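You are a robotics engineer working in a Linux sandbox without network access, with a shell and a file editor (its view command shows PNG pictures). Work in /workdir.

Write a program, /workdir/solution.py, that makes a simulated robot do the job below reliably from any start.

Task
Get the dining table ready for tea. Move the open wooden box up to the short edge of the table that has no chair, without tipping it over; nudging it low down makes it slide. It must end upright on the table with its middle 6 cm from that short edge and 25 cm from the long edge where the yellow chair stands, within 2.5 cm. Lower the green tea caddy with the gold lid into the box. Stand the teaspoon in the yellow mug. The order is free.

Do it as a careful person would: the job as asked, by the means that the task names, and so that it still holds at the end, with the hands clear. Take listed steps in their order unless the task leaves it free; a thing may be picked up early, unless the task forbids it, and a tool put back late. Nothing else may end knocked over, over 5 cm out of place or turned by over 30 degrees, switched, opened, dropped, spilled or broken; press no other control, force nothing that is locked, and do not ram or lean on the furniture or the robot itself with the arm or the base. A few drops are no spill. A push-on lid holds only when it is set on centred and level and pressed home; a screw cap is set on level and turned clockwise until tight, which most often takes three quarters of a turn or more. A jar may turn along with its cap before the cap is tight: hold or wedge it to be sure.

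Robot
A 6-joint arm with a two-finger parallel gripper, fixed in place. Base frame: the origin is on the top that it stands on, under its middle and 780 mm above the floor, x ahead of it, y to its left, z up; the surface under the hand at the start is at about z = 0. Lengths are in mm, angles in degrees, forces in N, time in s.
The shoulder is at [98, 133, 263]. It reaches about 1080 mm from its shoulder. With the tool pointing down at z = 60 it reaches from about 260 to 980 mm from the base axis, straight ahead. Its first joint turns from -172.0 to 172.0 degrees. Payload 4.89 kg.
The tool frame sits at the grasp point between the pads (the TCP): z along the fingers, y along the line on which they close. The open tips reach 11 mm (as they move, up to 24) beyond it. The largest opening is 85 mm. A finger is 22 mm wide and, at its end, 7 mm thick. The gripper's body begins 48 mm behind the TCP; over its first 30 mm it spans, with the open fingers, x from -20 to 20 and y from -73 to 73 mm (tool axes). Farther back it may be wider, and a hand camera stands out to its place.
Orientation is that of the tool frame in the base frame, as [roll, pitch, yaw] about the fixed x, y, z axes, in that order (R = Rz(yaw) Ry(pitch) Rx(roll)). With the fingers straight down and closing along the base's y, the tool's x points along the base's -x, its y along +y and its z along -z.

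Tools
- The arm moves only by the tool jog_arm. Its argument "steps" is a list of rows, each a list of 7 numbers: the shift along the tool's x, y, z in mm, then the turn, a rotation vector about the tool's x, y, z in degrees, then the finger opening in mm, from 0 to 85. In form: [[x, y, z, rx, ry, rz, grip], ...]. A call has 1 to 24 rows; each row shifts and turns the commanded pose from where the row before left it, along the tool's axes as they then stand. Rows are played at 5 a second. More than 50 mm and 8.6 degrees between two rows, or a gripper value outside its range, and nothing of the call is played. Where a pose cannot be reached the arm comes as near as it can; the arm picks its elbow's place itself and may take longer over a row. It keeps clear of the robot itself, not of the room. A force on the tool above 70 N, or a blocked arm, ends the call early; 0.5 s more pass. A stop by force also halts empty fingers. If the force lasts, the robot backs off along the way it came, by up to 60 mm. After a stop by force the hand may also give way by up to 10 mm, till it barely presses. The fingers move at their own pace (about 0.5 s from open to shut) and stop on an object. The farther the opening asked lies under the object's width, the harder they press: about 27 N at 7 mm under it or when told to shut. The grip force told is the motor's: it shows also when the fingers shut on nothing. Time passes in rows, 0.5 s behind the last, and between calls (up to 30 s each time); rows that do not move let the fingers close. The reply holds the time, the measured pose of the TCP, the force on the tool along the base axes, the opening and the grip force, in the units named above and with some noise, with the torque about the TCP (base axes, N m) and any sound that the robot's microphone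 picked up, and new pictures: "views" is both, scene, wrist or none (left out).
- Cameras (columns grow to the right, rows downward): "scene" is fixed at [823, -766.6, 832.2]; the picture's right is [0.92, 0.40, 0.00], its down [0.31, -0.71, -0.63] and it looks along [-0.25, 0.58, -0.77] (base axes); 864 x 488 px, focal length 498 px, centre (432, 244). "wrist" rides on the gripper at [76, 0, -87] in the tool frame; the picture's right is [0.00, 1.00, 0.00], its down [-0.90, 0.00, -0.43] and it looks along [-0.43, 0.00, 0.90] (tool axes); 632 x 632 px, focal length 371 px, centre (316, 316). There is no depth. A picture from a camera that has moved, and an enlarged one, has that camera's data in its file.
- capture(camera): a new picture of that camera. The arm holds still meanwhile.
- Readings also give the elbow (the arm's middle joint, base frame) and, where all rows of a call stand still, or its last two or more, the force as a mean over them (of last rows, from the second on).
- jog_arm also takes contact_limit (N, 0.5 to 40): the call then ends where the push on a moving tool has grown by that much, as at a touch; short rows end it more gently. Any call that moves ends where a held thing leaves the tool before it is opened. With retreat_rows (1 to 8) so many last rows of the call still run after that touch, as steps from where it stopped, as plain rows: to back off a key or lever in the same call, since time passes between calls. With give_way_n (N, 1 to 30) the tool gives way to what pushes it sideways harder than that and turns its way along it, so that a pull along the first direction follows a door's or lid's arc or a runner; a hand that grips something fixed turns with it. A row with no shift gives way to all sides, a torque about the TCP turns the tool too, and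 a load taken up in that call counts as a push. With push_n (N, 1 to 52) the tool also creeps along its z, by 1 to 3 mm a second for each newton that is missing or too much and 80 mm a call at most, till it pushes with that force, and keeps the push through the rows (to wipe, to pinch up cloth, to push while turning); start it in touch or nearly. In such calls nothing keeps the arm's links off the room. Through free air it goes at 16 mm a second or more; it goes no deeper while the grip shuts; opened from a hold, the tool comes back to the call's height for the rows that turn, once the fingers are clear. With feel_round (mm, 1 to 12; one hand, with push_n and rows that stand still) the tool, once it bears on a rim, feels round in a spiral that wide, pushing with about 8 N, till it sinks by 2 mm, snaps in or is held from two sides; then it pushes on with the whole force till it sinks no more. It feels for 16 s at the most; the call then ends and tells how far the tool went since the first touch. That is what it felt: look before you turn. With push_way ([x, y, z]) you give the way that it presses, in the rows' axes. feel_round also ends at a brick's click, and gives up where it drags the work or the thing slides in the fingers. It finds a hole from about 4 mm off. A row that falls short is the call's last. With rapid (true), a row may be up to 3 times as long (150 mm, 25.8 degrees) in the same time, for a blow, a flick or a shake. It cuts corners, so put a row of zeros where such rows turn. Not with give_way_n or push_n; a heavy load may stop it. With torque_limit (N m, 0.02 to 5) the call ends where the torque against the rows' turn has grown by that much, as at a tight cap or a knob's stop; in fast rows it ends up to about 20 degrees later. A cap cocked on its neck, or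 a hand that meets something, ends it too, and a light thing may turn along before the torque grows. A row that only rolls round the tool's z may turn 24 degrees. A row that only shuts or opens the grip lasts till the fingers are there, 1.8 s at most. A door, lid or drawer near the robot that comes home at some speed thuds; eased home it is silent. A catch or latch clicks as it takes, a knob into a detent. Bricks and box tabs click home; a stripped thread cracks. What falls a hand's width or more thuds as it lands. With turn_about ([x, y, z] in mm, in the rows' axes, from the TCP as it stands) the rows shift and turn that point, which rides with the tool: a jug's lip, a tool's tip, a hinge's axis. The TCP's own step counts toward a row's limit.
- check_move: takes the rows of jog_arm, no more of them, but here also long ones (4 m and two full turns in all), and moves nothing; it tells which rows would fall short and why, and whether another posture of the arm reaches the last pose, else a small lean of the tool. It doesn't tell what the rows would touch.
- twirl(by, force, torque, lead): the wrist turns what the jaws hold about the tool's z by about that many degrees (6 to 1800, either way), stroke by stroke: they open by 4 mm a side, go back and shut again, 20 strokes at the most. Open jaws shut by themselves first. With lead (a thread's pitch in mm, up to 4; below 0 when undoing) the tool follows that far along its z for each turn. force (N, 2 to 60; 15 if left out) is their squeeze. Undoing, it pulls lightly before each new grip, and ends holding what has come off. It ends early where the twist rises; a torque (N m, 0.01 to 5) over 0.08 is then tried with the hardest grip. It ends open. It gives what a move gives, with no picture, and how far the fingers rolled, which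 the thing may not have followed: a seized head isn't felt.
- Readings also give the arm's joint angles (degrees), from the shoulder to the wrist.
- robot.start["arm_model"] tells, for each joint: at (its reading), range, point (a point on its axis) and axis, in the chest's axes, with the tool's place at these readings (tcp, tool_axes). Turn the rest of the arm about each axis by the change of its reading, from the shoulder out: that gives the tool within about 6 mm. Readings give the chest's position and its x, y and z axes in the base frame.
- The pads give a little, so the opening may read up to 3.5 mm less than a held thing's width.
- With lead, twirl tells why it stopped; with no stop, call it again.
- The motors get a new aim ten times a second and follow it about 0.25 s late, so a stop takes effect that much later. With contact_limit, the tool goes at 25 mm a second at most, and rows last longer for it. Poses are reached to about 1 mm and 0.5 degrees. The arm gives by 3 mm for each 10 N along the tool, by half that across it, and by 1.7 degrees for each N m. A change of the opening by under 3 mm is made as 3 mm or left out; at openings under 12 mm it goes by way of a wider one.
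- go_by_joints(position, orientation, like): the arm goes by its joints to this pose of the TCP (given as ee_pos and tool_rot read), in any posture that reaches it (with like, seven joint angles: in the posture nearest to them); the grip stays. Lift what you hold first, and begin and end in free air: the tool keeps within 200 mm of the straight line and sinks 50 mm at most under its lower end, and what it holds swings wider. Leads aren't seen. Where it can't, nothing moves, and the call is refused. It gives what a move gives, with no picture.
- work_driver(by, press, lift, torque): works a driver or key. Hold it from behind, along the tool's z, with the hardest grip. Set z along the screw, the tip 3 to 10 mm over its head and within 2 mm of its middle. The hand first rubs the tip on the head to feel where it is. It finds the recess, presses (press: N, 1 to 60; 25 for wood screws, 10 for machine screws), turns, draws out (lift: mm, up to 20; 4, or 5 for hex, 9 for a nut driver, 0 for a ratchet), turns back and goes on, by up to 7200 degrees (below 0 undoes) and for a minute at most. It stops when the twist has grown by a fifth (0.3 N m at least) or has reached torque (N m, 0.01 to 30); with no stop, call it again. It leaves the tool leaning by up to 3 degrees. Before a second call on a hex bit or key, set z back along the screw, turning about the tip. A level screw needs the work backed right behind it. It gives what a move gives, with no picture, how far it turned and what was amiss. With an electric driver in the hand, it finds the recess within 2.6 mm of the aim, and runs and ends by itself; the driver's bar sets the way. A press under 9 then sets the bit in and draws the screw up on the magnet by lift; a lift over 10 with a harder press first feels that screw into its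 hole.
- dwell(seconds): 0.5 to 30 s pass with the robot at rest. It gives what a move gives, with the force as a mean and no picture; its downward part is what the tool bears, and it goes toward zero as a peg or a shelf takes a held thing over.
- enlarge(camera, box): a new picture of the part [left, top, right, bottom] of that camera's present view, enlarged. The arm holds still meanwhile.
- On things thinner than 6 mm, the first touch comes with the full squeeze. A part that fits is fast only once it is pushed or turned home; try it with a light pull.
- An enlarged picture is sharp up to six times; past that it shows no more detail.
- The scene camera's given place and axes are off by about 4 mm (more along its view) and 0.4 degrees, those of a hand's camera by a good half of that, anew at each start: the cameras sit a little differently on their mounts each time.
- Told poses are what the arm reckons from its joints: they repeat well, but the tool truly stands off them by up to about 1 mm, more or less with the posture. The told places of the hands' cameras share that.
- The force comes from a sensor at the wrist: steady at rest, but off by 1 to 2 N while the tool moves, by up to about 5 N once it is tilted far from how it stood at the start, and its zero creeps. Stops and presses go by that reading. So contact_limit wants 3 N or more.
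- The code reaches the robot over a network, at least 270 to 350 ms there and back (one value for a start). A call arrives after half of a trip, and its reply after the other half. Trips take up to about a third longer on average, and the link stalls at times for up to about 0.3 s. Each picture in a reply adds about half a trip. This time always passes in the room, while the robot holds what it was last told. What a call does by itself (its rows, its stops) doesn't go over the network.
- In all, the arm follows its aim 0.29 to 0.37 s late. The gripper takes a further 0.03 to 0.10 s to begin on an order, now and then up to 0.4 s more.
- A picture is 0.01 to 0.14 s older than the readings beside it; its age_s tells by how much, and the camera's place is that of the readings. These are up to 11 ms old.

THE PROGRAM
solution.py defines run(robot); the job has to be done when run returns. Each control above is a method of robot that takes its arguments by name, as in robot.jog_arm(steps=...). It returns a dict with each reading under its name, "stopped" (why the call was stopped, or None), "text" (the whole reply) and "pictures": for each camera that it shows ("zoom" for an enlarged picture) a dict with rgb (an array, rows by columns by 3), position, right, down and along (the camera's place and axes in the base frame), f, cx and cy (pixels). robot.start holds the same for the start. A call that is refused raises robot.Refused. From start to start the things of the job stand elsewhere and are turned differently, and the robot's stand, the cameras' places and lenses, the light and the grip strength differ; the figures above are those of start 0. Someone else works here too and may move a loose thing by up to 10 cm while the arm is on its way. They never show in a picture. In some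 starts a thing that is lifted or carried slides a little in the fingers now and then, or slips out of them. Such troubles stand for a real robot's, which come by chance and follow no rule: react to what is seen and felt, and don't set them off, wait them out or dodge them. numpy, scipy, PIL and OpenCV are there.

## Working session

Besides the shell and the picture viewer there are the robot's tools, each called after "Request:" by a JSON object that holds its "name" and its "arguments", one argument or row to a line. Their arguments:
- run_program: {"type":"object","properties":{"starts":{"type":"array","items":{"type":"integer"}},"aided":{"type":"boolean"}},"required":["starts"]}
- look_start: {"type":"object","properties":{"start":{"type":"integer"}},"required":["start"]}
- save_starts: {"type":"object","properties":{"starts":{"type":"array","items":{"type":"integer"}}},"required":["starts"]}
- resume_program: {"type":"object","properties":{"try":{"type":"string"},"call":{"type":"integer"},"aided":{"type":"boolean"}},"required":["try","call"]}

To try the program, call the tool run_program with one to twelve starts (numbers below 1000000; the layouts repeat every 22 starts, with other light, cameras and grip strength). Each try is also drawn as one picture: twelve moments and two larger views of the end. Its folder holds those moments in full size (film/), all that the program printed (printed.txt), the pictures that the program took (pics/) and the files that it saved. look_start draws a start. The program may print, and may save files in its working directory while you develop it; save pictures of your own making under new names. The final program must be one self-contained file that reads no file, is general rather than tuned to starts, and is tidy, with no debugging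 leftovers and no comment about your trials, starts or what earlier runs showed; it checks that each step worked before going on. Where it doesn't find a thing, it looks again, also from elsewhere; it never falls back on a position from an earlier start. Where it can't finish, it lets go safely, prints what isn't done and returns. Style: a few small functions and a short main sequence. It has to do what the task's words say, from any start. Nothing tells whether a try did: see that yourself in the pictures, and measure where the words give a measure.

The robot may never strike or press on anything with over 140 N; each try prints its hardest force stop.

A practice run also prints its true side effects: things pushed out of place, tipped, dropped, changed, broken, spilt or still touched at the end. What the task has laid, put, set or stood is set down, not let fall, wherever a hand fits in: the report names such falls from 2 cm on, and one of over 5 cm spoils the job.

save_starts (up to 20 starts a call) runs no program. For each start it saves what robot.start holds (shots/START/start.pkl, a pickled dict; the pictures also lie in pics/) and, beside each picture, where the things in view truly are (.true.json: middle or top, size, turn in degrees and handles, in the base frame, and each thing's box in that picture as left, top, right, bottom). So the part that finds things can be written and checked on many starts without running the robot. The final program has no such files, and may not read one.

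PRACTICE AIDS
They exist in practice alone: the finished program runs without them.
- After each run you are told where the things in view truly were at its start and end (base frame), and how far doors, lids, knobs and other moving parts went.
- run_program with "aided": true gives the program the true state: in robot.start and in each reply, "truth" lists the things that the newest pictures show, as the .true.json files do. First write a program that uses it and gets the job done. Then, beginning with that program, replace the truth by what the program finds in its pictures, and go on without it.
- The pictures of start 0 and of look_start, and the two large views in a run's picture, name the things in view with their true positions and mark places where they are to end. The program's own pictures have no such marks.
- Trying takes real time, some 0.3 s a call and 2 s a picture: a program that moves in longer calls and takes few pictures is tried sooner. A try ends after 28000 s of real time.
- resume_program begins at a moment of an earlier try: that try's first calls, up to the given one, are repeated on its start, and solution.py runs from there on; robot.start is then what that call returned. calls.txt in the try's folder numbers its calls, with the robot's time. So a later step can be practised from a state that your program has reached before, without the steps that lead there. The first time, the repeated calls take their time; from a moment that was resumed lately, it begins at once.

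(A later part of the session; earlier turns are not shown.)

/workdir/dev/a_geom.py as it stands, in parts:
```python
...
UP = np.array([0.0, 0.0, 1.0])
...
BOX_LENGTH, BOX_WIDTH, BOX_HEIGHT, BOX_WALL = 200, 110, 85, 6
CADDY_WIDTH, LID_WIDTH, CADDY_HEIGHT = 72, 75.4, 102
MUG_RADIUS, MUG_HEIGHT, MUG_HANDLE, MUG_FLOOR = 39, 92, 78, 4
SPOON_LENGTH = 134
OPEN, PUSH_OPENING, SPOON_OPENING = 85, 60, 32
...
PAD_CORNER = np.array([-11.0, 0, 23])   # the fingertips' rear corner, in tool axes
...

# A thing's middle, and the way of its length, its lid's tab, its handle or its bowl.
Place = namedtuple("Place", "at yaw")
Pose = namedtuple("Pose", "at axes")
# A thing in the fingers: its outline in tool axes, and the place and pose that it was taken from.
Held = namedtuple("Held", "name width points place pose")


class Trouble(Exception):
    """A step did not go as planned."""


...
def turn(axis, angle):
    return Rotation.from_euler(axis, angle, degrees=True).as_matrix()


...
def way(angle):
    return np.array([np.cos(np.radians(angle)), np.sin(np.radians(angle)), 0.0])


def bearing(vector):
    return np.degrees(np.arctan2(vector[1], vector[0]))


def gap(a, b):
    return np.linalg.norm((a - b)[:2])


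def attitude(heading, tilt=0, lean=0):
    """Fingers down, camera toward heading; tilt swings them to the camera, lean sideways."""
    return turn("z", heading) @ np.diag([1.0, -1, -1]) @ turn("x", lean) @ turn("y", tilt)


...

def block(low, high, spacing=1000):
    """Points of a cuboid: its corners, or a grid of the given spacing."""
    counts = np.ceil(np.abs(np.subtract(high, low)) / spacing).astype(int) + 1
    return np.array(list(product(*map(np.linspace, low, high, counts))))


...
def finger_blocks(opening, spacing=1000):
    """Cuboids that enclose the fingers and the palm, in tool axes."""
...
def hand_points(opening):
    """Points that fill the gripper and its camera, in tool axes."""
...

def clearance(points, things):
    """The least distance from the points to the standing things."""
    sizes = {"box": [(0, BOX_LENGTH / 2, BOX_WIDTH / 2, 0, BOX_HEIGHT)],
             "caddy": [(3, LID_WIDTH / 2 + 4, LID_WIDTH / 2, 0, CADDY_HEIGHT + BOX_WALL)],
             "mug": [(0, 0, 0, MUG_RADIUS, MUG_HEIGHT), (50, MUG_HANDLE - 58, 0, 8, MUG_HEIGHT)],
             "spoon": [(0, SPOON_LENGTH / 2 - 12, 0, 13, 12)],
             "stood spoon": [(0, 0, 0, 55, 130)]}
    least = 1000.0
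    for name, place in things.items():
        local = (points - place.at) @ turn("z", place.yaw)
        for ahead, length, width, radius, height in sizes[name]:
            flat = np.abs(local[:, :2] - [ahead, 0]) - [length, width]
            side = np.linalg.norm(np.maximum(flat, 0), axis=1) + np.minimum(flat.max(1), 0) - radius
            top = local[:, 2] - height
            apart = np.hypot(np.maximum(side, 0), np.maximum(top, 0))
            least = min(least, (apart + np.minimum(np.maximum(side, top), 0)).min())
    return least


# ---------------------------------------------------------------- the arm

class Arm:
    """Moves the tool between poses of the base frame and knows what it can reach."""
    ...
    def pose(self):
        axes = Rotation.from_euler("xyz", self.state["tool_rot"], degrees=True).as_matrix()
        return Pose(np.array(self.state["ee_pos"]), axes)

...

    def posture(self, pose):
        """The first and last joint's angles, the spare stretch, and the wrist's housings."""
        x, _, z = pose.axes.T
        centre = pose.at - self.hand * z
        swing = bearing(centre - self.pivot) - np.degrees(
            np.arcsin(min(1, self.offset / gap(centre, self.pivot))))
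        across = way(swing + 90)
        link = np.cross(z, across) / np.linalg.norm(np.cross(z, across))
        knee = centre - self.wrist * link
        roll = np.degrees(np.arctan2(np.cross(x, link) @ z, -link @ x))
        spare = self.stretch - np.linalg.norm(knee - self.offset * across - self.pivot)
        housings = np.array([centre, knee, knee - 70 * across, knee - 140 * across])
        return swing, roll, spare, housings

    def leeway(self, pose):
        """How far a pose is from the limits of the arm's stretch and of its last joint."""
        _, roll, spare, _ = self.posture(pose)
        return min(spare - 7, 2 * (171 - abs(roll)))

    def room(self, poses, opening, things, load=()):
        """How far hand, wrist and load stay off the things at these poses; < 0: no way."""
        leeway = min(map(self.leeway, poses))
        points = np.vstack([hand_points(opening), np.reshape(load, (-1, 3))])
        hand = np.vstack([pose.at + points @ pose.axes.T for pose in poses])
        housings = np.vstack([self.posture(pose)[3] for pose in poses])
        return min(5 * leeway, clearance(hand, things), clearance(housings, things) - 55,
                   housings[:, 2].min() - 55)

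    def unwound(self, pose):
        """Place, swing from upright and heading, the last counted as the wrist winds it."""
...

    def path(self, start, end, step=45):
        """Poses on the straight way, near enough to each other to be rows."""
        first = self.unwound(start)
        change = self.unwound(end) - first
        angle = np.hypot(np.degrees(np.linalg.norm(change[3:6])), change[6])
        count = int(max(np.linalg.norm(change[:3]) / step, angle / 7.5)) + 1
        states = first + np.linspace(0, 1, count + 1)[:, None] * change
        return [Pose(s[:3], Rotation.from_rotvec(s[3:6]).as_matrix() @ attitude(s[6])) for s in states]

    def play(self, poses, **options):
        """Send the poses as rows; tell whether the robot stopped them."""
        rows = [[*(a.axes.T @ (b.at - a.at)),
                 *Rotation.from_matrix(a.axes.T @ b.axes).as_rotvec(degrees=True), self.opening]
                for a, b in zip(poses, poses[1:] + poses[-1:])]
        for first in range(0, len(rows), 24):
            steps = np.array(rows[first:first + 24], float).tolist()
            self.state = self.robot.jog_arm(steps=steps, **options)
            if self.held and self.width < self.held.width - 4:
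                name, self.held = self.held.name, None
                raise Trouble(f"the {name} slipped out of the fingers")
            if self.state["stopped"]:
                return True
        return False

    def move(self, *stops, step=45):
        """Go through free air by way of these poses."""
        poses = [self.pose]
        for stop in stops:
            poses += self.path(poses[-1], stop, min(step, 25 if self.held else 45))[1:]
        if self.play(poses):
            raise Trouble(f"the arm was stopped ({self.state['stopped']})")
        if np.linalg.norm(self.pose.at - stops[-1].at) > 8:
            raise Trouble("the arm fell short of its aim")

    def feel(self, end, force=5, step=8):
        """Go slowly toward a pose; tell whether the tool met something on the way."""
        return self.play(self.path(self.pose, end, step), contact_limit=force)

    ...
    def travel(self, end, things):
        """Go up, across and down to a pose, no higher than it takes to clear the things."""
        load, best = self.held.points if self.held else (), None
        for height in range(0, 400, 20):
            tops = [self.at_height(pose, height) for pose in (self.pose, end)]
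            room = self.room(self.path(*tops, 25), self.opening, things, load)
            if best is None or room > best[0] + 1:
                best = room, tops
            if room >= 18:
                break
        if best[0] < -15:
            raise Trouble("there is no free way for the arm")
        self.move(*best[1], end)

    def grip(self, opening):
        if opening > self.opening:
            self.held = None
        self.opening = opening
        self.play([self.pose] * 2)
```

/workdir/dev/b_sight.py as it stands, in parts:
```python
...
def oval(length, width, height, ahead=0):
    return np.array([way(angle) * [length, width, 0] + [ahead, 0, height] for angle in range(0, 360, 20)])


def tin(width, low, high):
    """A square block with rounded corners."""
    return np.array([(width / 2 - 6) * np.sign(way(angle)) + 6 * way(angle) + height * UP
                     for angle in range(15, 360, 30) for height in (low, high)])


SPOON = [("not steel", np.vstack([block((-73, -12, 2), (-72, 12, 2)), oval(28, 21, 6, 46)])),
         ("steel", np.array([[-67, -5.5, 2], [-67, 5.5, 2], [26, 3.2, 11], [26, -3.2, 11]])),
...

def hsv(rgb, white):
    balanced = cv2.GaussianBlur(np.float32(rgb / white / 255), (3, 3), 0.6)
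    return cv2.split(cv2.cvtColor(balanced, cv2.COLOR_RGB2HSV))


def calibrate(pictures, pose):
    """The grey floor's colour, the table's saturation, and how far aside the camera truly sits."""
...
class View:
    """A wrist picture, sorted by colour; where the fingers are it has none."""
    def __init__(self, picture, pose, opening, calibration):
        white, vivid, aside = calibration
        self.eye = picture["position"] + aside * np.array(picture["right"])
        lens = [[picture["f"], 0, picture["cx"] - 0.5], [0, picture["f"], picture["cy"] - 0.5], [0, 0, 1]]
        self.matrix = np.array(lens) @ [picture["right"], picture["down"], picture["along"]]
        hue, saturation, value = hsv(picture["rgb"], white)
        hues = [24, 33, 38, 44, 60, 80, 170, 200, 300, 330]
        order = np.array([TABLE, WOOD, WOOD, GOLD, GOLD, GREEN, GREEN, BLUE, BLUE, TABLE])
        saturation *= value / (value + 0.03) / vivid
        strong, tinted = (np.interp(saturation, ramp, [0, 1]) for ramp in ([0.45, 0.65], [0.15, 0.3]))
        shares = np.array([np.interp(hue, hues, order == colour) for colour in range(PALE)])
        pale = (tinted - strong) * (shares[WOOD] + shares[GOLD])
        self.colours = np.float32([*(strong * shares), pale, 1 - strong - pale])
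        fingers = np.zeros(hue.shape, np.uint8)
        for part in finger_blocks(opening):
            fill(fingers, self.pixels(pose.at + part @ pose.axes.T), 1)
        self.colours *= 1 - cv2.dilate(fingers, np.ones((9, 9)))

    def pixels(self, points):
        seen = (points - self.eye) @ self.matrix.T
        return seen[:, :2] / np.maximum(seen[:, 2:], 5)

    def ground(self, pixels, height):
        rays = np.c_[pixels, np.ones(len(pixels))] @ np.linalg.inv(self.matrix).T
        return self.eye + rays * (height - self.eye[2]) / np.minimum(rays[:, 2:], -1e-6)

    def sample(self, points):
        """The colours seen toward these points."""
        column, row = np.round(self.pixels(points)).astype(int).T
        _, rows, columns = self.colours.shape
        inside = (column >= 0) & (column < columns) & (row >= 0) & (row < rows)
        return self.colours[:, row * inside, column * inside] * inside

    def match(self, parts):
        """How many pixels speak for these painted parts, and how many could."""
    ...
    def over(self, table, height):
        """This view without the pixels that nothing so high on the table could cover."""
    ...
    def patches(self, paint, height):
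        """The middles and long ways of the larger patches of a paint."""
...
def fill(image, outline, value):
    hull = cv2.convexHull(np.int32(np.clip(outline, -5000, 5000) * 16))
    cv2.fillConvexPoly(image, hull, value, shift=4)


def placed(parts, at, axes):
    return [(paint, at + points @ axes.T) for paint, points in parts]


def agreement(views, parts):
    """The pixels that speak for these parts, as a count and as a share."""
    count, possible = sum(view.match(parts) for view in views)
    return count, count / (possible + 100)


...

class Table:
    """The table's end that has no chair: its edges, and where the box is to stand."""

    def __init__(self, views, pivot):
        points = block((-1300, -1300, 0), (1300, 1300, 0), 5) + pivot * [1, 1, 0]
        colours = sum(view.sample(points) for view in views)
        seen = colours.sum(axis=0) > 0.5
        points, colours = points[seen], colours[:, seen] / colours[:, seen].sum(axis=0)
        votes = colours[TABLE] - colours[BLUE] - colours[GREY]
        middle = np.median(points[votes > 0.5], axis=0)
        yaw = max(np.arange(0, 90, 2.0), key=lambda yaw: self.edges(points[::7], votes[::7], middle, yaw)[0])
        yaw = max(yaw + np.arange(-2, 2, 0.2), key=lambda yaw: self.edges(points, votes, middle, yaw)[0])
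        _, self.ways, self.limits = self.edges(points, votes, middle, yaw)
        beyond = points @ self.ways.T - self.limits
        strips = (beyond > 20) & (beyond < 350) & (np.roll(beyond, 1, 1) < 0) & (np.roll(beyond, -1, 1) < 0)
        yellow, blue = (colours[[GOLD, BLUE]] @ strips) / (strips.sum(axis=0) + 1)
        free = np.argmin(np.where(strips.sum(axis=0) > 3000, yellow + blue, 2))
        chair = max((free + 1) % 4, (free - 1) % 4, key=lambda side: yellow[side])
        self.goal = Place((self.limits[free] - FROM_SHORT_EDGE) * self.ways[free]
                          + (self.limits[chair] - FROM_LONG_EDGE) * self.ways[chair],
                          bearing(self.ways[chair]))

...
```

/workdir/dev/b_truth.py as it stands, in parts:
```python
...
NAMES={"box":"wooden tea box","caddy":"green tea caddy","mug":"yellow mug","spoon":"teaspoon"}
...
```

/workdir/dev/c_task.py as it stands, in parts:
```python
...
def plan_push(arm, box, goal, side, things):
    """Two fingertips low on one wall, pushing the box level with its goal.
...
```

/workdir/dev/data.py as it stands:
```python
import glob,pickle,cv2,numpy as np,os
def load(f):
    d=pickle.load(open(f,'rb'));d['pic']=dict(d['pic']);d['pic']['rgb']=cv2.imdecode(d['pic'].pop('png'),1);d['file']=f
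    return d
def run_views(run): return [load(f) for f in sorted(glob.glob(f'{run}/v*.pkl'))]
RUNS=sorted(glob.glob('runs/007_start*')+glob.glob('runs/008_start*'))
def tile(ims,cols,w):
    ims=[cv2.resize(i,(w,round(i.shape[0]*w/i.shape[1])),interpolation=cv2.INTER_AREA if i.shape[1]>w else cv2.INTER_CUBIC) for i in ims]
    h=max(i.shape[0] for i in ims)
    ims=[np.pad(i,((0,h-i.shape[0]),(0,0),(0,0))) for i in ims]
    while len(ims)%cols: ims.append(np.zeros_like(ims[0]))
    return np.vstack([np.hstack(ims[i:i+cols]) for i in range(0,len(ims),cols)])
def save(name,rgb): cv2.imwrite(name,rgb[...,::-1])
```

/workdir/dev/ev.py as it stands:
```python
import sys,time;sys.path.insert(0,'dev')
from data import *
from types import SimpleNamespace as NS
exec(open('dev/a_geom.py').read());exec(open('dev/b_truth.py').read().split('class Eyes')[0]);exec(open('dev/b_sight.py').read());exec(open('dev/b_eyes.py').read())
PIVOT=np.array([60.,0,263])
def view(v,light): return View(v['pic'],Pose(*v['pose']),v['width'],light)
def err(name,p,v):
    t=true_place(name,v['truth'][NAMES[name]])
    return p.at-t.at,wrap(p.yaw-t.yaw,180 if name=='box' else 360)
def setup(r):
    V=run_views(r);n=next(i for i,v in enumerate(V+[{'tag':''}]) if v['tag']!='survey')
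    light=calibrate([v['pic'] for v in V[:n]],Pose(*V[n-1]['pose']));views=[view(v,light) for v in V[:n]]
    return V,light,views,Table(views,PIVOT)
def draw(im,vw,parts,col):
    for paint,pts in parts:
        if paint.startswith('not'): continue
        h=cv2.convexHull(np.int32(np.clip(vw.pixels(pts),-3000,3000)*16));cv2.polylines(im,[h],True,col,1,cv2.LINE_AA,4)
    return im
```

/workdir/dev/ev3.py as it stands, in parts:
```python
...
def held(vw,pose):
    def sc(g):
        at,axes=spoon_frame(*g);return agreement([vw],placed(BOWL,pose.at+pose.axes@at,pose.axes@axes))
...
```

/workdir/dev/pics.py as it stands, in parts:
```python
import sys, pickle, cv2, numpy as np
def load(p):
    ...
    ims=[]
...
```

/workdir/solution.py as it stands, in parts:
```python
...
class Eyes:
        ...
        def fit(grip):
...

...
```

```bash
cd /workdir && ls; cat > dev/pl.py <<'E'
exec(open('dev/ev.py').read());exec(open('dev/c_task.py').read())
def arm_for(s): return Arm(NS(start=pickle.load(open(f'shots/{s}/start.pkl','rb'))))
if __name__=='__main__':
    arm=arm_for(21);V,light,views,table=setup('runs/015_start21')
    print(table.goal, arm.pivot, arm.stretch)
    th={'caddy':Place(np.array([362,-569,0.]),149.5),'mug':Place(np.array([905,-82,0.]),-44),'spoon':Place(np.array([700,-316,0.]),-166)}
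    box=Place(np.array([688.5,-597.8,0]),43.7)
    for side in (0,180,90,270):
        m=(table.goal.at-box.at)@way(box.yaw+side);p=plan_push(arm,box,table.goal,side,th);print(side,m,p[0],arm.leeway(p[1]),arm.leeway(p[2]),arm.posture(p[1])[:3],arm.posture(p[2])[:3])
    for s in range(22):
        a=arm_for(s);t=__import__('json').load(open(sorted(glob.glob(f'shots/{s}/pics/*scene*.true.json'))[0]))
        t={x['name']:x for x in (t if isinstance(t,list) else t['things'])}
        g=np.array(t['yellow mug']['centre'][:2])+[-233,-489]+ (turn('z',-46.4)@[-6.5,-8,0])[:2]
        print(s,g.round(),round(np.linalg.norm(g-a.pivot[:2])),[np.round(t[NAMES[n]]['centre'][:2]) for n in NAMES])
E
python3 dev/pl.py
```

```text
build.sh
dev
mont.py
pics
runs
shots
solution.py
start0
t1.py
t2.py
t3.py
Place(at=array([ 675.76218168, -583.49066894,    0.        ]), yaw=np.float64(-136.4)) [ 6.01e+01 -1.00e-01  2.63e+02] 817.082429904287
0 0.6770409882841113 20.0 40.573046199273904 43.300432076507036 (np.float64(-64.93878320176974), np.float64(-109.24865243772675), np.float64(47.573046199273904)) (np.float64(-64.02516664823499), np.float64(-108.22233522569287), np.float64(50.300432076507036))
180 -0.6770409882841079 20.0 22.854106035284758 26.02963434895821 (np.float64(-39.80176863916235), np.float64(96.72539960377031), np.float64(29.854106035284758)) (np.float64(-40.66258821351087), np.float64(95.92248312049868), np.float64(33.02963434895821))
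90 19.145510871574018 -546.8001912698463 -99.17758665341375 -65.76462681013459 (np.float64(-51.5533553009512), np.float64(174.92469718667948), np.float64(-92.17758665341375)) (np.float64(-51.74488023097562), np.float64(174.8362403503988), np.float64(-58.76462681013459))
270 -19.145510871574018 20.0 198.58717437202677 203.79786848192305 (np.float64(-53.72758291230853), np.float64(-7.177179163498495), np.float64(205.58717437202677)) (np.float64(-53.76169523621405), np.float64(-7.113465858447875), np.float64(210.79786848192305))
0 [ 605. -588.] 801 [array([ 588., -522.]), array([ 473., -334.]), array([848., -98.]), array([ 839., -362.])]
1 [ 534. -588.] 755 [array([ 588., -498.]), array([ 308., -474.]), array([777., -98.]), array([ 506., -344.])]
2 [ 569. -552.] 751 [array([ 625., -469.]), array([ 385., -479.]), array([812., -62.]), array([ 782., -314.])]
3 [ 569. -553.] 751 [array([ 460., -544.]), array([ 301., -496.]), array([812., -63.]), array([ 589., -274.])]
4 [ 605. -588.] 801 [array([ 619., -409.]), array([ 360., -572.]), array([848., -98.]), array([ 883., -324.])]
5 [ 605. -517.] 751 [array([ 503., -295.]), array([ 416., -566.]), array([848., -27.]), array([ 762., -290.])]
6 [ 640. -623.] 851 [array([ 493., -579.]), array([ 311., -589.]), array([ 883., -133.]), array([ 729., -425.])]
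7 [ 605. -588.] 802 [array([ 644., -526.]), array([ 343., -549.]), array([848., -98.]), array([ 733., -288.])]
8 [ 569. -553.] 751 [array([ 651., -325.]), array([ 382., -376.]), array([812., -63.]), array([ 962., -139.])]
9 [ 640. -552.] 800 [array([ 524., -430.]), array([ 394., -541.]), array([883., -62.]), array([ 584., -164.])]
10 [ 605. -588.] 801 [array([ 687., -481.]), array([ 306., -540.]), array([848., -98.]), array([ 701., -275.])]
11 [ 640. -552.] 801 [array([ 649., -273.]), array([ 456., -292.]), array([883., -62.]), array([ 794., -385.])]
12 [ 605. -517.] 751 [array([ 697., -374.]), array([ 393., -230.]), array([848., -27.]), array([ 927., -167.])]
13 [ 640. -552.] 800 [array([ 534., -590.]), array([ 432., -499.]), array([883., -62.]), array([ 645., -191.])]
14 [ 640. -623.] 851 [array([ 536., -387.]), array([ 490., -712.]), array([ 883., -133.]), array([ 638., -122.])]
15 [ 605. -517.] 751 [array([ 539., -153.]), array([ 292., -472.]), array([848., -27.]), array([ 853., -306.])]
16 [ 569. -623.] 804 [array([ 616., -400.]), array([ 264., -613.]), array([ 812., -133.]), array([ 551., -212.])]
17 [ 569. -553.] 751 [array([ 745., -408.]), array([ 293., -566.]), array([812., -63.]), array([ 512., -219.])]
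18 [ 640. -553.] 801 [array([ 554., -485.]), array([ 447., -270.]), array([883., -63.]), array([ 743., -285.])]
19 [ 569. -623.] 804 [array([ 582., -532.]), array([ 480., -453.]), array([ 812., -133.]), array([ 567., -343.])]
20 [ 605. -588.] 801 [array([ 517., -257.]), array([ 395., -663.]), array([848., -98.]), array([ 827., -304.])]
21 [ 675. -588.] 850 [array([ 857., -436.]), array([ 361., -571.]), array([918., -98.]), array([ 761., -260.])]
```

```bash
cd /workdir && grep -n "^v2[7-9]\|^v3[0-5]" runs/015_start7/log.txt | cut -c1-100; python3 - <<'E'
import sys;sys.path.insert(0,'dev')
from data import *
for n in (27,28,29,30):
    v=load(f'runs/015_start7/v{n}.pkl');print(n,v['truth']['green tea caddy'])
E
sed -n '/^ *9[0-9]\b/p' runs/015_start7/calls.txt | head -3; grep -n "16[01234]\.[0-9]" runs/015_start7/calls.txt | cut -c1-160; python3 dev/pics.py 015_7:27,28,29,30
```

```text
56:v27 stayed caddy<approach<pick_caddy<lower_caddy 156.9 [341.6, -549.4, 74.8] 85.2
58:v28 pick_caddy<lower_caddy 161.8 [341.6, -548.7, 179.9] 75.5
62:v29 survey 175.5 [249.3, -525.6, 519.9] 85.2
63:v30 survey 179.1 [519.4, -321.0, 518.5] 85.2
64:v31 survey 182.8 [620.0, 0.2, 520.1] 85.2
65:v32 survey 186.7 [517.2, 321.0, 519.4] 85.2
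66:v33 survey 190.3 [251.4, 526.1, 520.3] 85.2
71:v34 survey 195.7 [174.5, 650.2, 519.8] 85.2
72:v35 survey 199.5 [502.7, 491.0, 518.9] 85.2
27 {'name': 'green tea caddy', 'centre': [343.0, -549.0, 48.0], 'size': [72.0, 72.0, 95.0], 'yaw': -86.0, 'tilt': 0, 'foot_top_z': [0.0, 95.0]}
28 {'name': 'green tea caddy', 'centre': [382.0, -540.0, 96.0], 'size': [72.0, 72.0, 95.0], 'yaw': -86.0, 'tilt': 42, 'foot_top_z': [34.0, 158.0]}
29 {'name': 'green tea caddy', 'centre': [409.0, -531.0, 48.0], 'size': [72.0, 72.0, 95.0], 'yaw': -76.0, 'tilt': 0, 'foot_top_z': [0.0, 95.0]}
30 {'name': 'green tea caddy', 'centre': [409.0, -531.0, 48.0], 'size': [72.0, 72.0, 95.0], 'yaw': -76.0, 'tilt': 0, 'foot_top_z': [0.0, 95.0]}
90 187.0 s capture
91 190.3 s jog_arm
92 190.7 s capture
76:76 161.8 s jog_arm
77:77 162.2 s capture
78:78 164.1 s jog_arm
```

View /tmp/m.png

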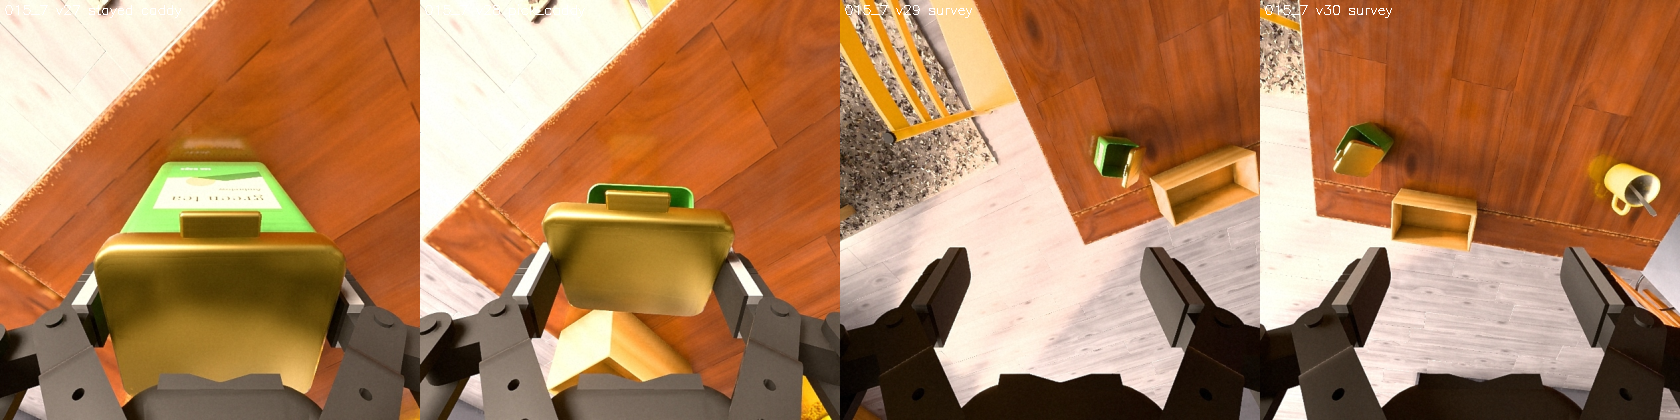

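```bash
cd /workdir && mkdir -p old && cp dev/a_geom.py dev/b_sight.py dev/b_eyes.py dev/c_task.py old/ && python3 - <<'E'
import re
s=open('dev/a_geom.py').read()
def rep(a,b):
    global s
    assert s.count(a)==1,a
    s=s.replace(a,b)
rep('''MUG_RADIUS, MUG_HEIGHT, MUG_HANDLE, MUG_FLOOR = 39, 92, 78, 4''','''HINGE = np.array([-38.0, 0, 96])        # of the caddy's lid, whose tab points along x
MUG_RADIUS, MUG_HEIGHT, MUG_FLOOR = 39, 92, 4''')
rep('''# A thing's middle, and the way of its length, its lid's tab, its handle or its bowl.
Place = namedtuple("Place", "at yaw")
Pose = namedtuple("Pose", "at axes")
# A thing in the fingers: its outline in tool axes, and the place and pose that it was taken from.
Held = namedtuple("Held", "name width points place pose")
''','''Pose = namedtuple("Pose", "at axes")
# How a thing looks in one state: convex parts, each with a paint, the hindmost first.
Shape = namedtuple("Shape", "state parts")
# A thing's middle, and the way of its length, its lid, its handle or its bowl.
Place = namedtuple("Place", "at yaw shape", defaults=[None])
# A thing in the fingers: its pose in tool axes, and the tool's pose where it was taken.
Held = namedtuple("Held", "name shape width fit origin")
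''')
rep('''def block(low''','''def backed(pose, distance):
    return Pose(pose.at - distance * pose.axes[:, 2], pose.axes)


def placed(parts, at, axes):
    return [(paint, at + points @ axes.T) for paint, points in parts]


def bounds(shape):
    points = np.vstack([points for _, points in shape.parts])
    return points.min(axis=0), points.max(axis=0)


def block(low''')
a=s.index('def clearance(');b=s.index('# ---------------------------------------------------------------- the arm')
s=s[:a]+'''def clearance(points, things):
    """The least distance from the points to the cuboids around the things; < 0: inside."""
    least = 1000.0
    for place in things.values():
        low, high = bounds(place.shape)
        local = (points - place.at) @ turn("z", place.yaw)
        beyond = np.maximum((low - local) - 1000 * UP, local - high)
        apart = np.linalg.norm(np.maximum(beyond, 0), axis=1) + np.minimum(beyond.max(axis=1), 0)
        least = min(least, apart.min())
    return least


'''+s[b:]
rep('''    def posture(self, pose):''','''    def load(self):
        """Points that fill what is held, in tool axes."""
        if not self.held:
            return np.empty((0, 3))
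        return self.held.fit.at + block(*bounds(self.held.shape), 20) @ self.held.fit.axes.T

    def holding(self, point, at, axes):
        """The tool's pose that gives the held thing these axes, with this point of it there."""
        tool = axes @ self.held.fit.axes.T
        return Pose(at - axes @ point - tool @ self.held.fit.at, tool)

    def posture(self, pose):''')
rep('''    def room(self, poses, opening, things, load=()):''','''    def room(self, poses, things):''')
rep('''np.vstack([hand_points(opening), np.reshape(load, (-1, 3))])''','''np.vstack([hand_points(self.opening), self.load()])''')
a=s.index('    def path(self');b=s.index('    def play(')
s=s[:a]+'''    def path(self, stops, step=45):
        """Poses on the straight ways between the stops, near enough to each other to be rows."""
        poses, states = list(stops[:1]), np.array([self.unwound(stop) for stop in stops])
        for first, change in zip(states, np.diff(states, axis=0)):
            angle = np.hypot(np.degrees(np.linalg.norm(change[3:6])), change[6])
            count = int(max(np.linalg.norm(change[:3]) / step, angle / 7.5)) + 1
            poses += [Pose(state[:3], Rotation.from_rotvec(state[3:6]).as_matrix() @ attitude(state[6]))
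                      for state in np.linspace(first, first + change, count + 1)[1:]]
        return poses

'''+s[b:]
rep('''        poses = [self.pose]
        for stop in stops:
            poses += self.path(poses[-1], stop, min(step, 25 if self.held else 45))[1:]
        if self.play(poses):''','''        if self.play(self.path([self.pose, *stops], min(step, 25 if self.held else 45))):''')
rep('''    def feel(self, end, force=5, step=8):
        """Go slowly toward a pose; tell whether the tool met something on the way."""
        return self.play(self.path(self.pose, end, step), contact_limit=force)''','''    def feel(self, *stops, force=4, step=8):
        """Go slowly by way of these poses; tell whether the tool met something."""
        return self.play(self.path([self.pose, *stops], step), contact_limit=force)''')
rep('''        load, best = self.held.points if self.held else (), None
''','''        best = None
''')
rep('''self.room(self.path(*tops, 25), self.opening, things, load)''','''self.room(self.path(tops, 25), things)''')
rep('''        if opening > self.opening:
            self.held = None
        self.opening = opening
        self.play([self.pose] * 2)''','''        if opening > self.opening:
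            self.held = None
        if opening != self.opening:
            self.opening = opening
            self.play([self.pose] * 2)''')
open('dev/a_geom.py','w').write(s)

s=open('dev/b_sight.py').read()
a=s.index('SPOON = [');b=s.index('def hsv(')
s=s[:a]+'''def open_caddy(angle):
    axes = turn("y", -angle)
    return Shape("open", CADDY.parts[:1] + placed(CADDY.parts[1:], HINGE - axes @ HINGE, axes))


def fallen_caddy(parts):
    axes = turn("y", 90)
    return Shape("fallen", placed(parts, np.array([-CADDY_HEIGHT, 0, LID_WIDTH]) / 2, axes))


BOX = Shape("upright", [("wood", block((-BOX_LENGTH / 2, -BOX_WIDTH / 2, 0),
                                       (BOX_LENGTH / 2, BOX_WIDTH / 2, BOX_HEIGHT)))])
MUG = Shape("upright", [("glaze", block((36, -6, 68), (66, 6, 78))),
                        ("glaze", block((64, -6, 36), (74, 6, 70))),
                        ("glaze", np.vstack([oval(36, 36, 2), oval(MUG_RADIUS, MUG_RADIUS, MUG_HEIGHT)])),
                        ("china", oval(35, 35, MUG_HEIGHT))])
CADDY = Shape("shut", [("green", tin(CADDY_WIDTH, 0, 92)),
                       ("gold", block((36, -11.5, 94), (45, 11.5, 97))),
                       ("gold", tin(LID_WIDTH, 92, CADDY_HEIGHT - 1))])
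HANGING_CADDY = Shape("hanging", [("any", block((-110, -38, -100), (45, 38, CADDY_HEIGHT)))])
SPOON = Shape("lying", [("not steel", np.vstack([block((-73, -12, 2), (-72, 12, 2)), oval(28, 21, 6, 46)])),
                        ("steel", np.array([[-67, -5.5, 2], [-67, 5.5, 2], [26, 3.2, 11], [26, -3.2, 11]])),
                        ("steel", oval(21, 13.5, 7, 46))])
STOOD_SPOON = Shape("stood", [("any", oval(55, 55, 130))])
SHAPES = {"box": [BOX], "mug": [MUG], "spoon": [SPOON],
          "caddy": [CADDY, *map(open_caddy, (30, 55, 80, 105)),
                    fallen_caddy(CADDY.parts[::2]), fallen_caddy(CADDY.parts[::-2])]}
LEAST_FIT = {"box": 0.45, "mug": 0.55, "caddy": 0.45, "spoon": 0.3}


'''+s[b:]
rep('''        fingers = np.zeros(hue.shape, np.uint8)
        for part in finger_blocks(opening):
            fill(fingers, self.pixels(pose.at + part @ pose.axes.T), 1)
        self.colours *= 1 - cv2.dilate(fingers, np.ones((9, 9)))
''','''        self.hide(pose.at + part @ pose.axes.T for part in finger_blocks(opening))
        brightness = cv2.GaussianBlur(np.log(np.float32(picture["rgb"]) + 20), (0, 0), 1.5)
        self.edges = np.hypot(*np.gradient(brightness, axis=(0, 1))).max(axis=2)

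    def hide(self, solids):
        """Take the colours out of the picture where these solids are in the way."""
        mask = np.zeros(self.colours.shape[1:], np.uint8)
        for points in solids:
            fill(mask, self.pixels(points), 1)
        self.colours *= 1 - cv2.dilate(mask, np.ones((9, 9)))
''')
rep('''    def sample(self, points):
        """The colours seen toward these points."""
        column, row = np.round(self.pixels(points)).astype(int).T
        _, rows, columns = self.colours.shape
        inside = (column >= 0) & (column < columns) & (row >= 0) & (row < rows)
        return self.colours[:, row * inside, column * inside] * inside
''','''    def sample(self, image, points):
        """What an image of this view holds toward these points."""
        column, row = np.round(self.pixels(points)).astype(int).T
        inside = (column >= 0) & (column < image.shape[-1]) & (row >= 0) & (row < image.shape[-2])
        return image[..., row * inside, column * inside] * inside
''')
rep('view.sample(points)','view.sample(view.colours, points)')
a=s.index('def placed(');b=s.index('class Table:')
s=s[:a]+'''def agreement(views, place):
    """How many pixels speak for a thing at this place, and how many could."""
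    parts = placed(place.shape.parts, place.at, turn("z", place.yaw))
    return sum(view.match(parts) for view in views)


def share(count, possible):
    return count / (possible + 100)


def likeliest(views, places, count=1):
    return sorted(places, key=lambda place: -agreement(views, place)[0])[:count]


def polish(views, start, step, stiffness=0):
    """The best place near a given one; with stiffness, no farther off than the pictures ask."""
    def shifted(change):
        return Place(start.at + change * [1, 1, 0], start.yaw + change[2], start.shape)

    options = {"initial_simplex": step * np.eye(4, 3, -1), "xatol": step / 20, "fatol": np.inf}
    return shifted(minimize(lambda change: stiffness * np.linalg.norm(change) - agreement(views, shifted(change))[0],
                            np.zeros(3), method="Nelder-Mead", options=options).x)


def find(name, views, table):
    """Where and how a thing stands on the table; None if nothing in the pictures fits it."""
    views = [view.over(table, max(bounds(shape)[1][2] for shape in SHAPES[name])) for view in views]
    places = []
    for shape in SHAPES[name]:
        paint, top = shape.parts[-1]
        starts = [Place(patch.at - turn("z", yaw) @ top.mean(axis=0) * [1, 1, 0], yaw, shape)
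                  for view in views for patch in view.patches(paint, top[:, 2].mean())
                  for yaw in patch.yaw + np.arange(0, 360, 30)]
        for rough in likeliest(views, [polish(views, start, 8) for start in likeliest(views, starts, 6)]):
            places += [polish(views, rough._replace(yaw=rough.yaw + quarter), 4) for quarter in (0, 90, 180, 270)]
    return next((place for place in likeliest(views, places) if share(*agreement(views, place)) > LEAST_FIT[name]), None)


'''+s[b:]
open('dev/b_sight.py','w').write(s)
E
cat > dev/b_eyes.py <<'E'


def floor_pattern(view, mug):
    """How sharp the edges on the mug's floor are; that of an empty mug is plain."""
    floor = block((-25, -25, MUG_FLOOR), (25, 25, MUG_FLOOR), 1) + mug.at
    at_rim = view.ground(view.pixels(floor), MUG_HEIGHT)
    seen = np.hypot(*(floor - mug.at).T[:2]) < 25
    seen &= np.hypot(*(at_rim - mug.at).T[:2]) < 29
    return np.percentile(view.sample(view.edges, floor[seen]), 90) if seen.any() else 0


def spoon_fit(view, pose, fit):
    """The held spoon's pose in tool axes: as before, unless its bowl clearly shows elsewhere."""
    edges, bowl = cv2.dilate(view.edges, np.ones((7, 7))), SPOON.parts[-1][1]
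    slides = list(product(np.arange(-6, 90, 1.5), range(-6, 22, 2)))
    fits = [Pose(PAD_CORNER + axes @ (fit.axes.T @ (fit.at - PAD_CORNER) + [shift, 0, 0]), axes)
            for angle, shift in slides for axes in [turn("y", -angle) @ fit.axes]]
    scores = np.array([np.sqrt(view.sample(edges, pose.at + (at + bowl @ axes.T) @ pose.axes.T)).mean()
                       for at, axes in fits])
    near = np.abs(slides).max(axis=1) <= 6
    return fits[scores.argmax()] if scores.max() > 1.2 * scores[near].max() else fit


class Eyes:
    """Looks with the wrist camera and keeps the places of the things."""

    def __init__(self, robot, arm):
        self.robot, self.arm = robot, arm
        self.things, self.calibration, self.table = {}, None, None

    def __getitem__(self, name):
        if name not in self.things:
            raise Trouble(f"the {name} is nowhere to be seen")
        return self.things[name]

    def state(self, name):
        return self[name].shape.state if name in self.things else None

    def others(self, *names):
        return {name: place for name, place in self.things.items() if name not in names}

    def shoot(self):
        return self.robot.capture(camera="wrist")["pictures"]["wrist"], self.arm.pose, self.arm.width

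    def look(self):
        """A new view, without what is held; it also shows whether that has slid in the fingers."""
        arm, view = self.arm, View(*self.shoot(), self.calibration)
        if arm.held:
            if arm.held.name == "spoon":
                arm.held = arm.held._replace(fit=spoon_fit(view, arm.pose, arm.held.fit))
            parts = placed(placed(arm.held.shape.parts, *arm.held.fit), *arm.pose)
            aloft = parts[0][1][:, 2].min() > BOX_HEIGHT
            if arm.held.name == "caddy" and aloft and share(*view.match(parts)) < 0.3:
                arm.held = arm.held._replace(shape=HANGING_CADDY)
                raise Trouble("the caddy has slid in the fingers")
            view.hide(points for paint, points in parts if paint != "not steel")
        return view

    def sweep(self, radius, height, bearings):
        """Views from an arc high over the table."""
        shots = []
        for angle in bearings[::1 if bearing(self.arm.pose.at) < 0 else -1]:
            at = self.arm.pivot * [1, 1, 0] + radius * way(angle) + height * UP
            self.arm.travel(Pose(at, attitude(angle + 180)), self.things)
            shots.append(self.shoot())
        self.calibration = self.calibration or calibrate([shot[0] for shot in shots], self.arm.pose)
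        return [View(*shot, self.calibration) for shot in shots]

    def survey(self):
        """Find the table and the things on it; for what is missing, look again from elsewhere."""
        self.things = {}
        self.arm.grip(OPEN)
        for radius, height, widest, count in ((560, 520, 70, 5), (700, 380, 75, 7), (380, 480, 90, 6)):
            views = self.sweep(radius, height, np.linspace(-widest, widest, count))
            self.table = self.table or Table(views, self.arm.pivot)
            for name in SHAPES.keys() - self.things.keys():
                if place := find(name, views, self.table):
                    self.things[name] = place
            if "mug" in self.things and "spoon" not in self.things:
                self.inspect("mug")
            if self.things.keys() == SHAPES.keys():
                return

    def inspect(self, name):
        """Find a thing anew from close above it, or from beside what is held."""
        at, aside = self[name].at, 100 if self.arm.held else 0
        headings = bearing(self.arm.pivot - at) + np.array([0, 45, -45, 90, -90, 135, -135])
        poses = [Pose(at - ahead * way(heading) + aside * way(heading + 90) + 260 * UP, attitude(heading))
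                 for ahead in (30, -20, -70, -140) for heading in headings]
        self.arm.travel(next((pose for pose in poses if self.arm.leeway(pose) > 5), poses[-7]), self.things)
        view = self.look()
        place = find(name, [view], self.table)
        if not place:
            raise Trouble(f"the {name} is not where it was")
        self.things[name] = place
        if name == "mug" and not self.arm.held:
            if floor_pattern(view, place) > 0.025:
                self.things["spoon"] = place._replace(shape=STOOD_SPOON)
            elif self.state("spoon") == "stood":
                del self.things["spoon"]

    def stayed(self, name, tolerance):
        """Tell whether a thing has stayed, as far as the hand sees it, and correct its place."""
        last = self[name]
        views = [self.look().over(self.table, bounds(last.shape)[1][2])]
        count, possible = agreement(views, last)
        if possible < 1500:
            return True
        place = polish(views, last, 5, 0.004 * abs(count))
        if share(*agreement(views, place)) < 0.2 or gap(place.at, last.at) > tolerance:
            return False
        self.things[name] = place
        return True
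E
cat > dev/b_truth.py <<'E'
NAMES={"box":"wooden tea box","caddy":"green tea caddy","mug":"yellow mug","spoon":"teaspoon"}
def true_place(name,t):
    c=np.array([*t['centre'][:2],0.])
    return {"box":Place(c,t['yaw']+90),"caddy":Place(c,t['yaw']-90),"mug":Place(c-19.5*way(t['yaw']),t['yaw']),"spoon":Place(c,t['yaw']+90)}[name]._replace(shape=SHAPES[name][0])
E
cat > dev/sm.py <<'E'
exec(open('dev/ev.py').read())
for r in RUNS+sorted(glob.glob('runs/015_start*')):
    V,light,views,table=setup(r);o=[[],[]]
    for v in V:
        if v['tag']!='inspect mug' or v['width']<80: continue
        inside=v['truth']['teaspoon']['centre'][2]>40
        if len(o[inside])>3: continue
        vw=view(v,light);p=find('mug',[vw],table)
        o[inside].append(round(float(floor_pattern(vw,p)),3))
    print(r,o)
E
python3 dev/sm.py
```

```text
runs/007_start1 [[0.04, 0.035], []]
runs/007_start11 [[0.051], [0.157]]
runs/007_start21 [[0.021], []]
runs/007_start8 [[0.058], [0.183]]
runs/008_start0 [[0.022], [0.087]]
runs/008_start10 [[0.029], [0.105]]
runs/008_start12 [[0.022], [0.123]]
runs/008_start13 [[0.027, 0.028], [0.142]]
runs/008_start14 [[0.057, 0.071], [0.165]]
runs/008_start2 [[0.054], [0.122]]
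runs/008_start21 [[0.018], []]
runs/008_start3 [[0.037], [0.128]]
runs/008_start4 [[0.023], [0.121]]
runs/008_start5 [[0.055], [0.128]]
runs/008_start6 [[0.061], [0.167]]
runs/008_start9 [[0.024], [0.147]]
runs/015_start1 [[0.031, 0.028, 0.025], [0.139, 0.136, 0.139, 0.139]]
runs/015_start15 [[0.023, 0.027, 0.024, 0.024], [0.111, 0.106, 0.123]]
runs/015_start21 [[0.017, 0.02, 0.019], [0.119, 0.114, 0.11, 0.113]]
runs/015_start7 [[0.039], [0.144, 0.16, 0.141, 0.149]]
```

```bash
cd /workdir && cat > dev/sm.py <<'E'
exec(open('dev/ev.py').read())
D=[];ims=[]
for r in RUNS+sorted(glob.glob('runs/015_start*')):
    V,light,views,table=setup(r);n=[0,0]
    for v in V:
        if v['tag']!='inspect mug' or v['width']<80: continue
        inside=v['truth']['teaspoon']['centre'][2]>40
        n[inside]+=1
        if n[inside]>2: continue
        vw=view(v,light);p=find('mug',[vw],table);D.append((inside,v,vw,p))
for sig in (1.5,2.2):
 for off in (20,50):
  for inside,v,vw,p in D:
    b=cv2.GaussianBlur(np.log(np.float32(v['pic']['rgb'])+off),(0,0),sig);vw.edges=np.hypot(*np.gradient(b,axis=(0,1))).mean(axis=2)
  for R,R2,pc in ((25,29,90),(18,27,90),(18,24,90),(15,24,80),(20,24,75)):
    o=[[],[]]
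    for inside,v,view_,mug in D:
        floor = block((-25, -25, MUG_FLOOR), (25, 25, MUG_FLOOR), 1) + mug.at
        at_rim = view_.ground(view_.pixels(floor), MUG_HEIGHT)
        seen = (np.hypot(*(floor - mug.at).T[:2]) < R)&(np.hypot(*(at_rim - mug.at).T[:2]) < R2)
        o[inside].append(np.percentile(view_.sample(view_.edges, floor[seen]), pc))
    print(sig,off,R,R2,pc,np.sort(o[0])[-3:].round(3),np.sort(o[1])[:3].round(3),round(min(o[1])/max(o[0]),2))
E
python3 dev/sm.py
```

```text
1.5 20 25 29 90 [0.049 0.05  0.059] [0.083 0.093 0.096] 1.4
1.5 20 18 27 90 [0.034 0.039 0.042] [0.077 0.101 0.107] 1.84
1.5 20 18 24 90 [0.038 0.042 0.049] [0.079 0.101 0.102] 1.63
1.5 20 15 24 80 [0.022 0.024 0.026] [0.038 0.063 0.064] 1.44
1.5 20 20 24 75 [0.03 0.03 0.03] [0.058 0.06  0.066] 1.92
1.5 50 25 29 90 [0.037 0.039 0.045] [0.067 0.068 0.071] 1.47
1.5 50 18 27 90 [0.026 0.028 0.034] [0.064 0.074 0.078] 1.9
1.5 50 18 24 90 [0.028 0.03  0.039] [0.067 0.071 0.079] 1.69
1.5 50 15 24 80 [0.016 0.019 0.022] [0.032 0.049 0.049] 1.49
1.5 50 20 24 75 [0.022 0.022 0.024] [0.042 0.047 0.049] 1.75
2.2 20 25 29 90 [0.047 0.048 0.056] [0.058 0.068 0.072] 1.04
2.2 20 18 27 90 [0.028 0.028 0.034] [0.057 0.058 0.068] 1.66
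2.2 20 18 24 90 [0.03  0.032 0.041] [0.057 0.061 0.064] 1.4
2.2 20 15 24 80 [0.017 0.018 0.019] [0.03  0.044 0.044] 1.56
2.2 20 20 24 75 [0.025 0.027 0.027] [0.046 0.049 0.05 ] 1.7
2.2 50 25 29 90 [0.035 0.037 0.043] [0.044 0.052 0.055] 1.04
2.2 50 18 27 90 [0.021 0.021 0.028] [0.044 0.047 0.048] 1.57
2.2 50 18 24 90 [0.023 0.023 0.033] [0.044 0.044 0.051] 1.32
2.2 50 15 24 80 [0.013 0.014 0.015] [0.025 0.031 0.032] 1.7
2.2 50 20 24 75 [0.019 0.02  0.021] [0.035 0.035 0.038] 1.65
```

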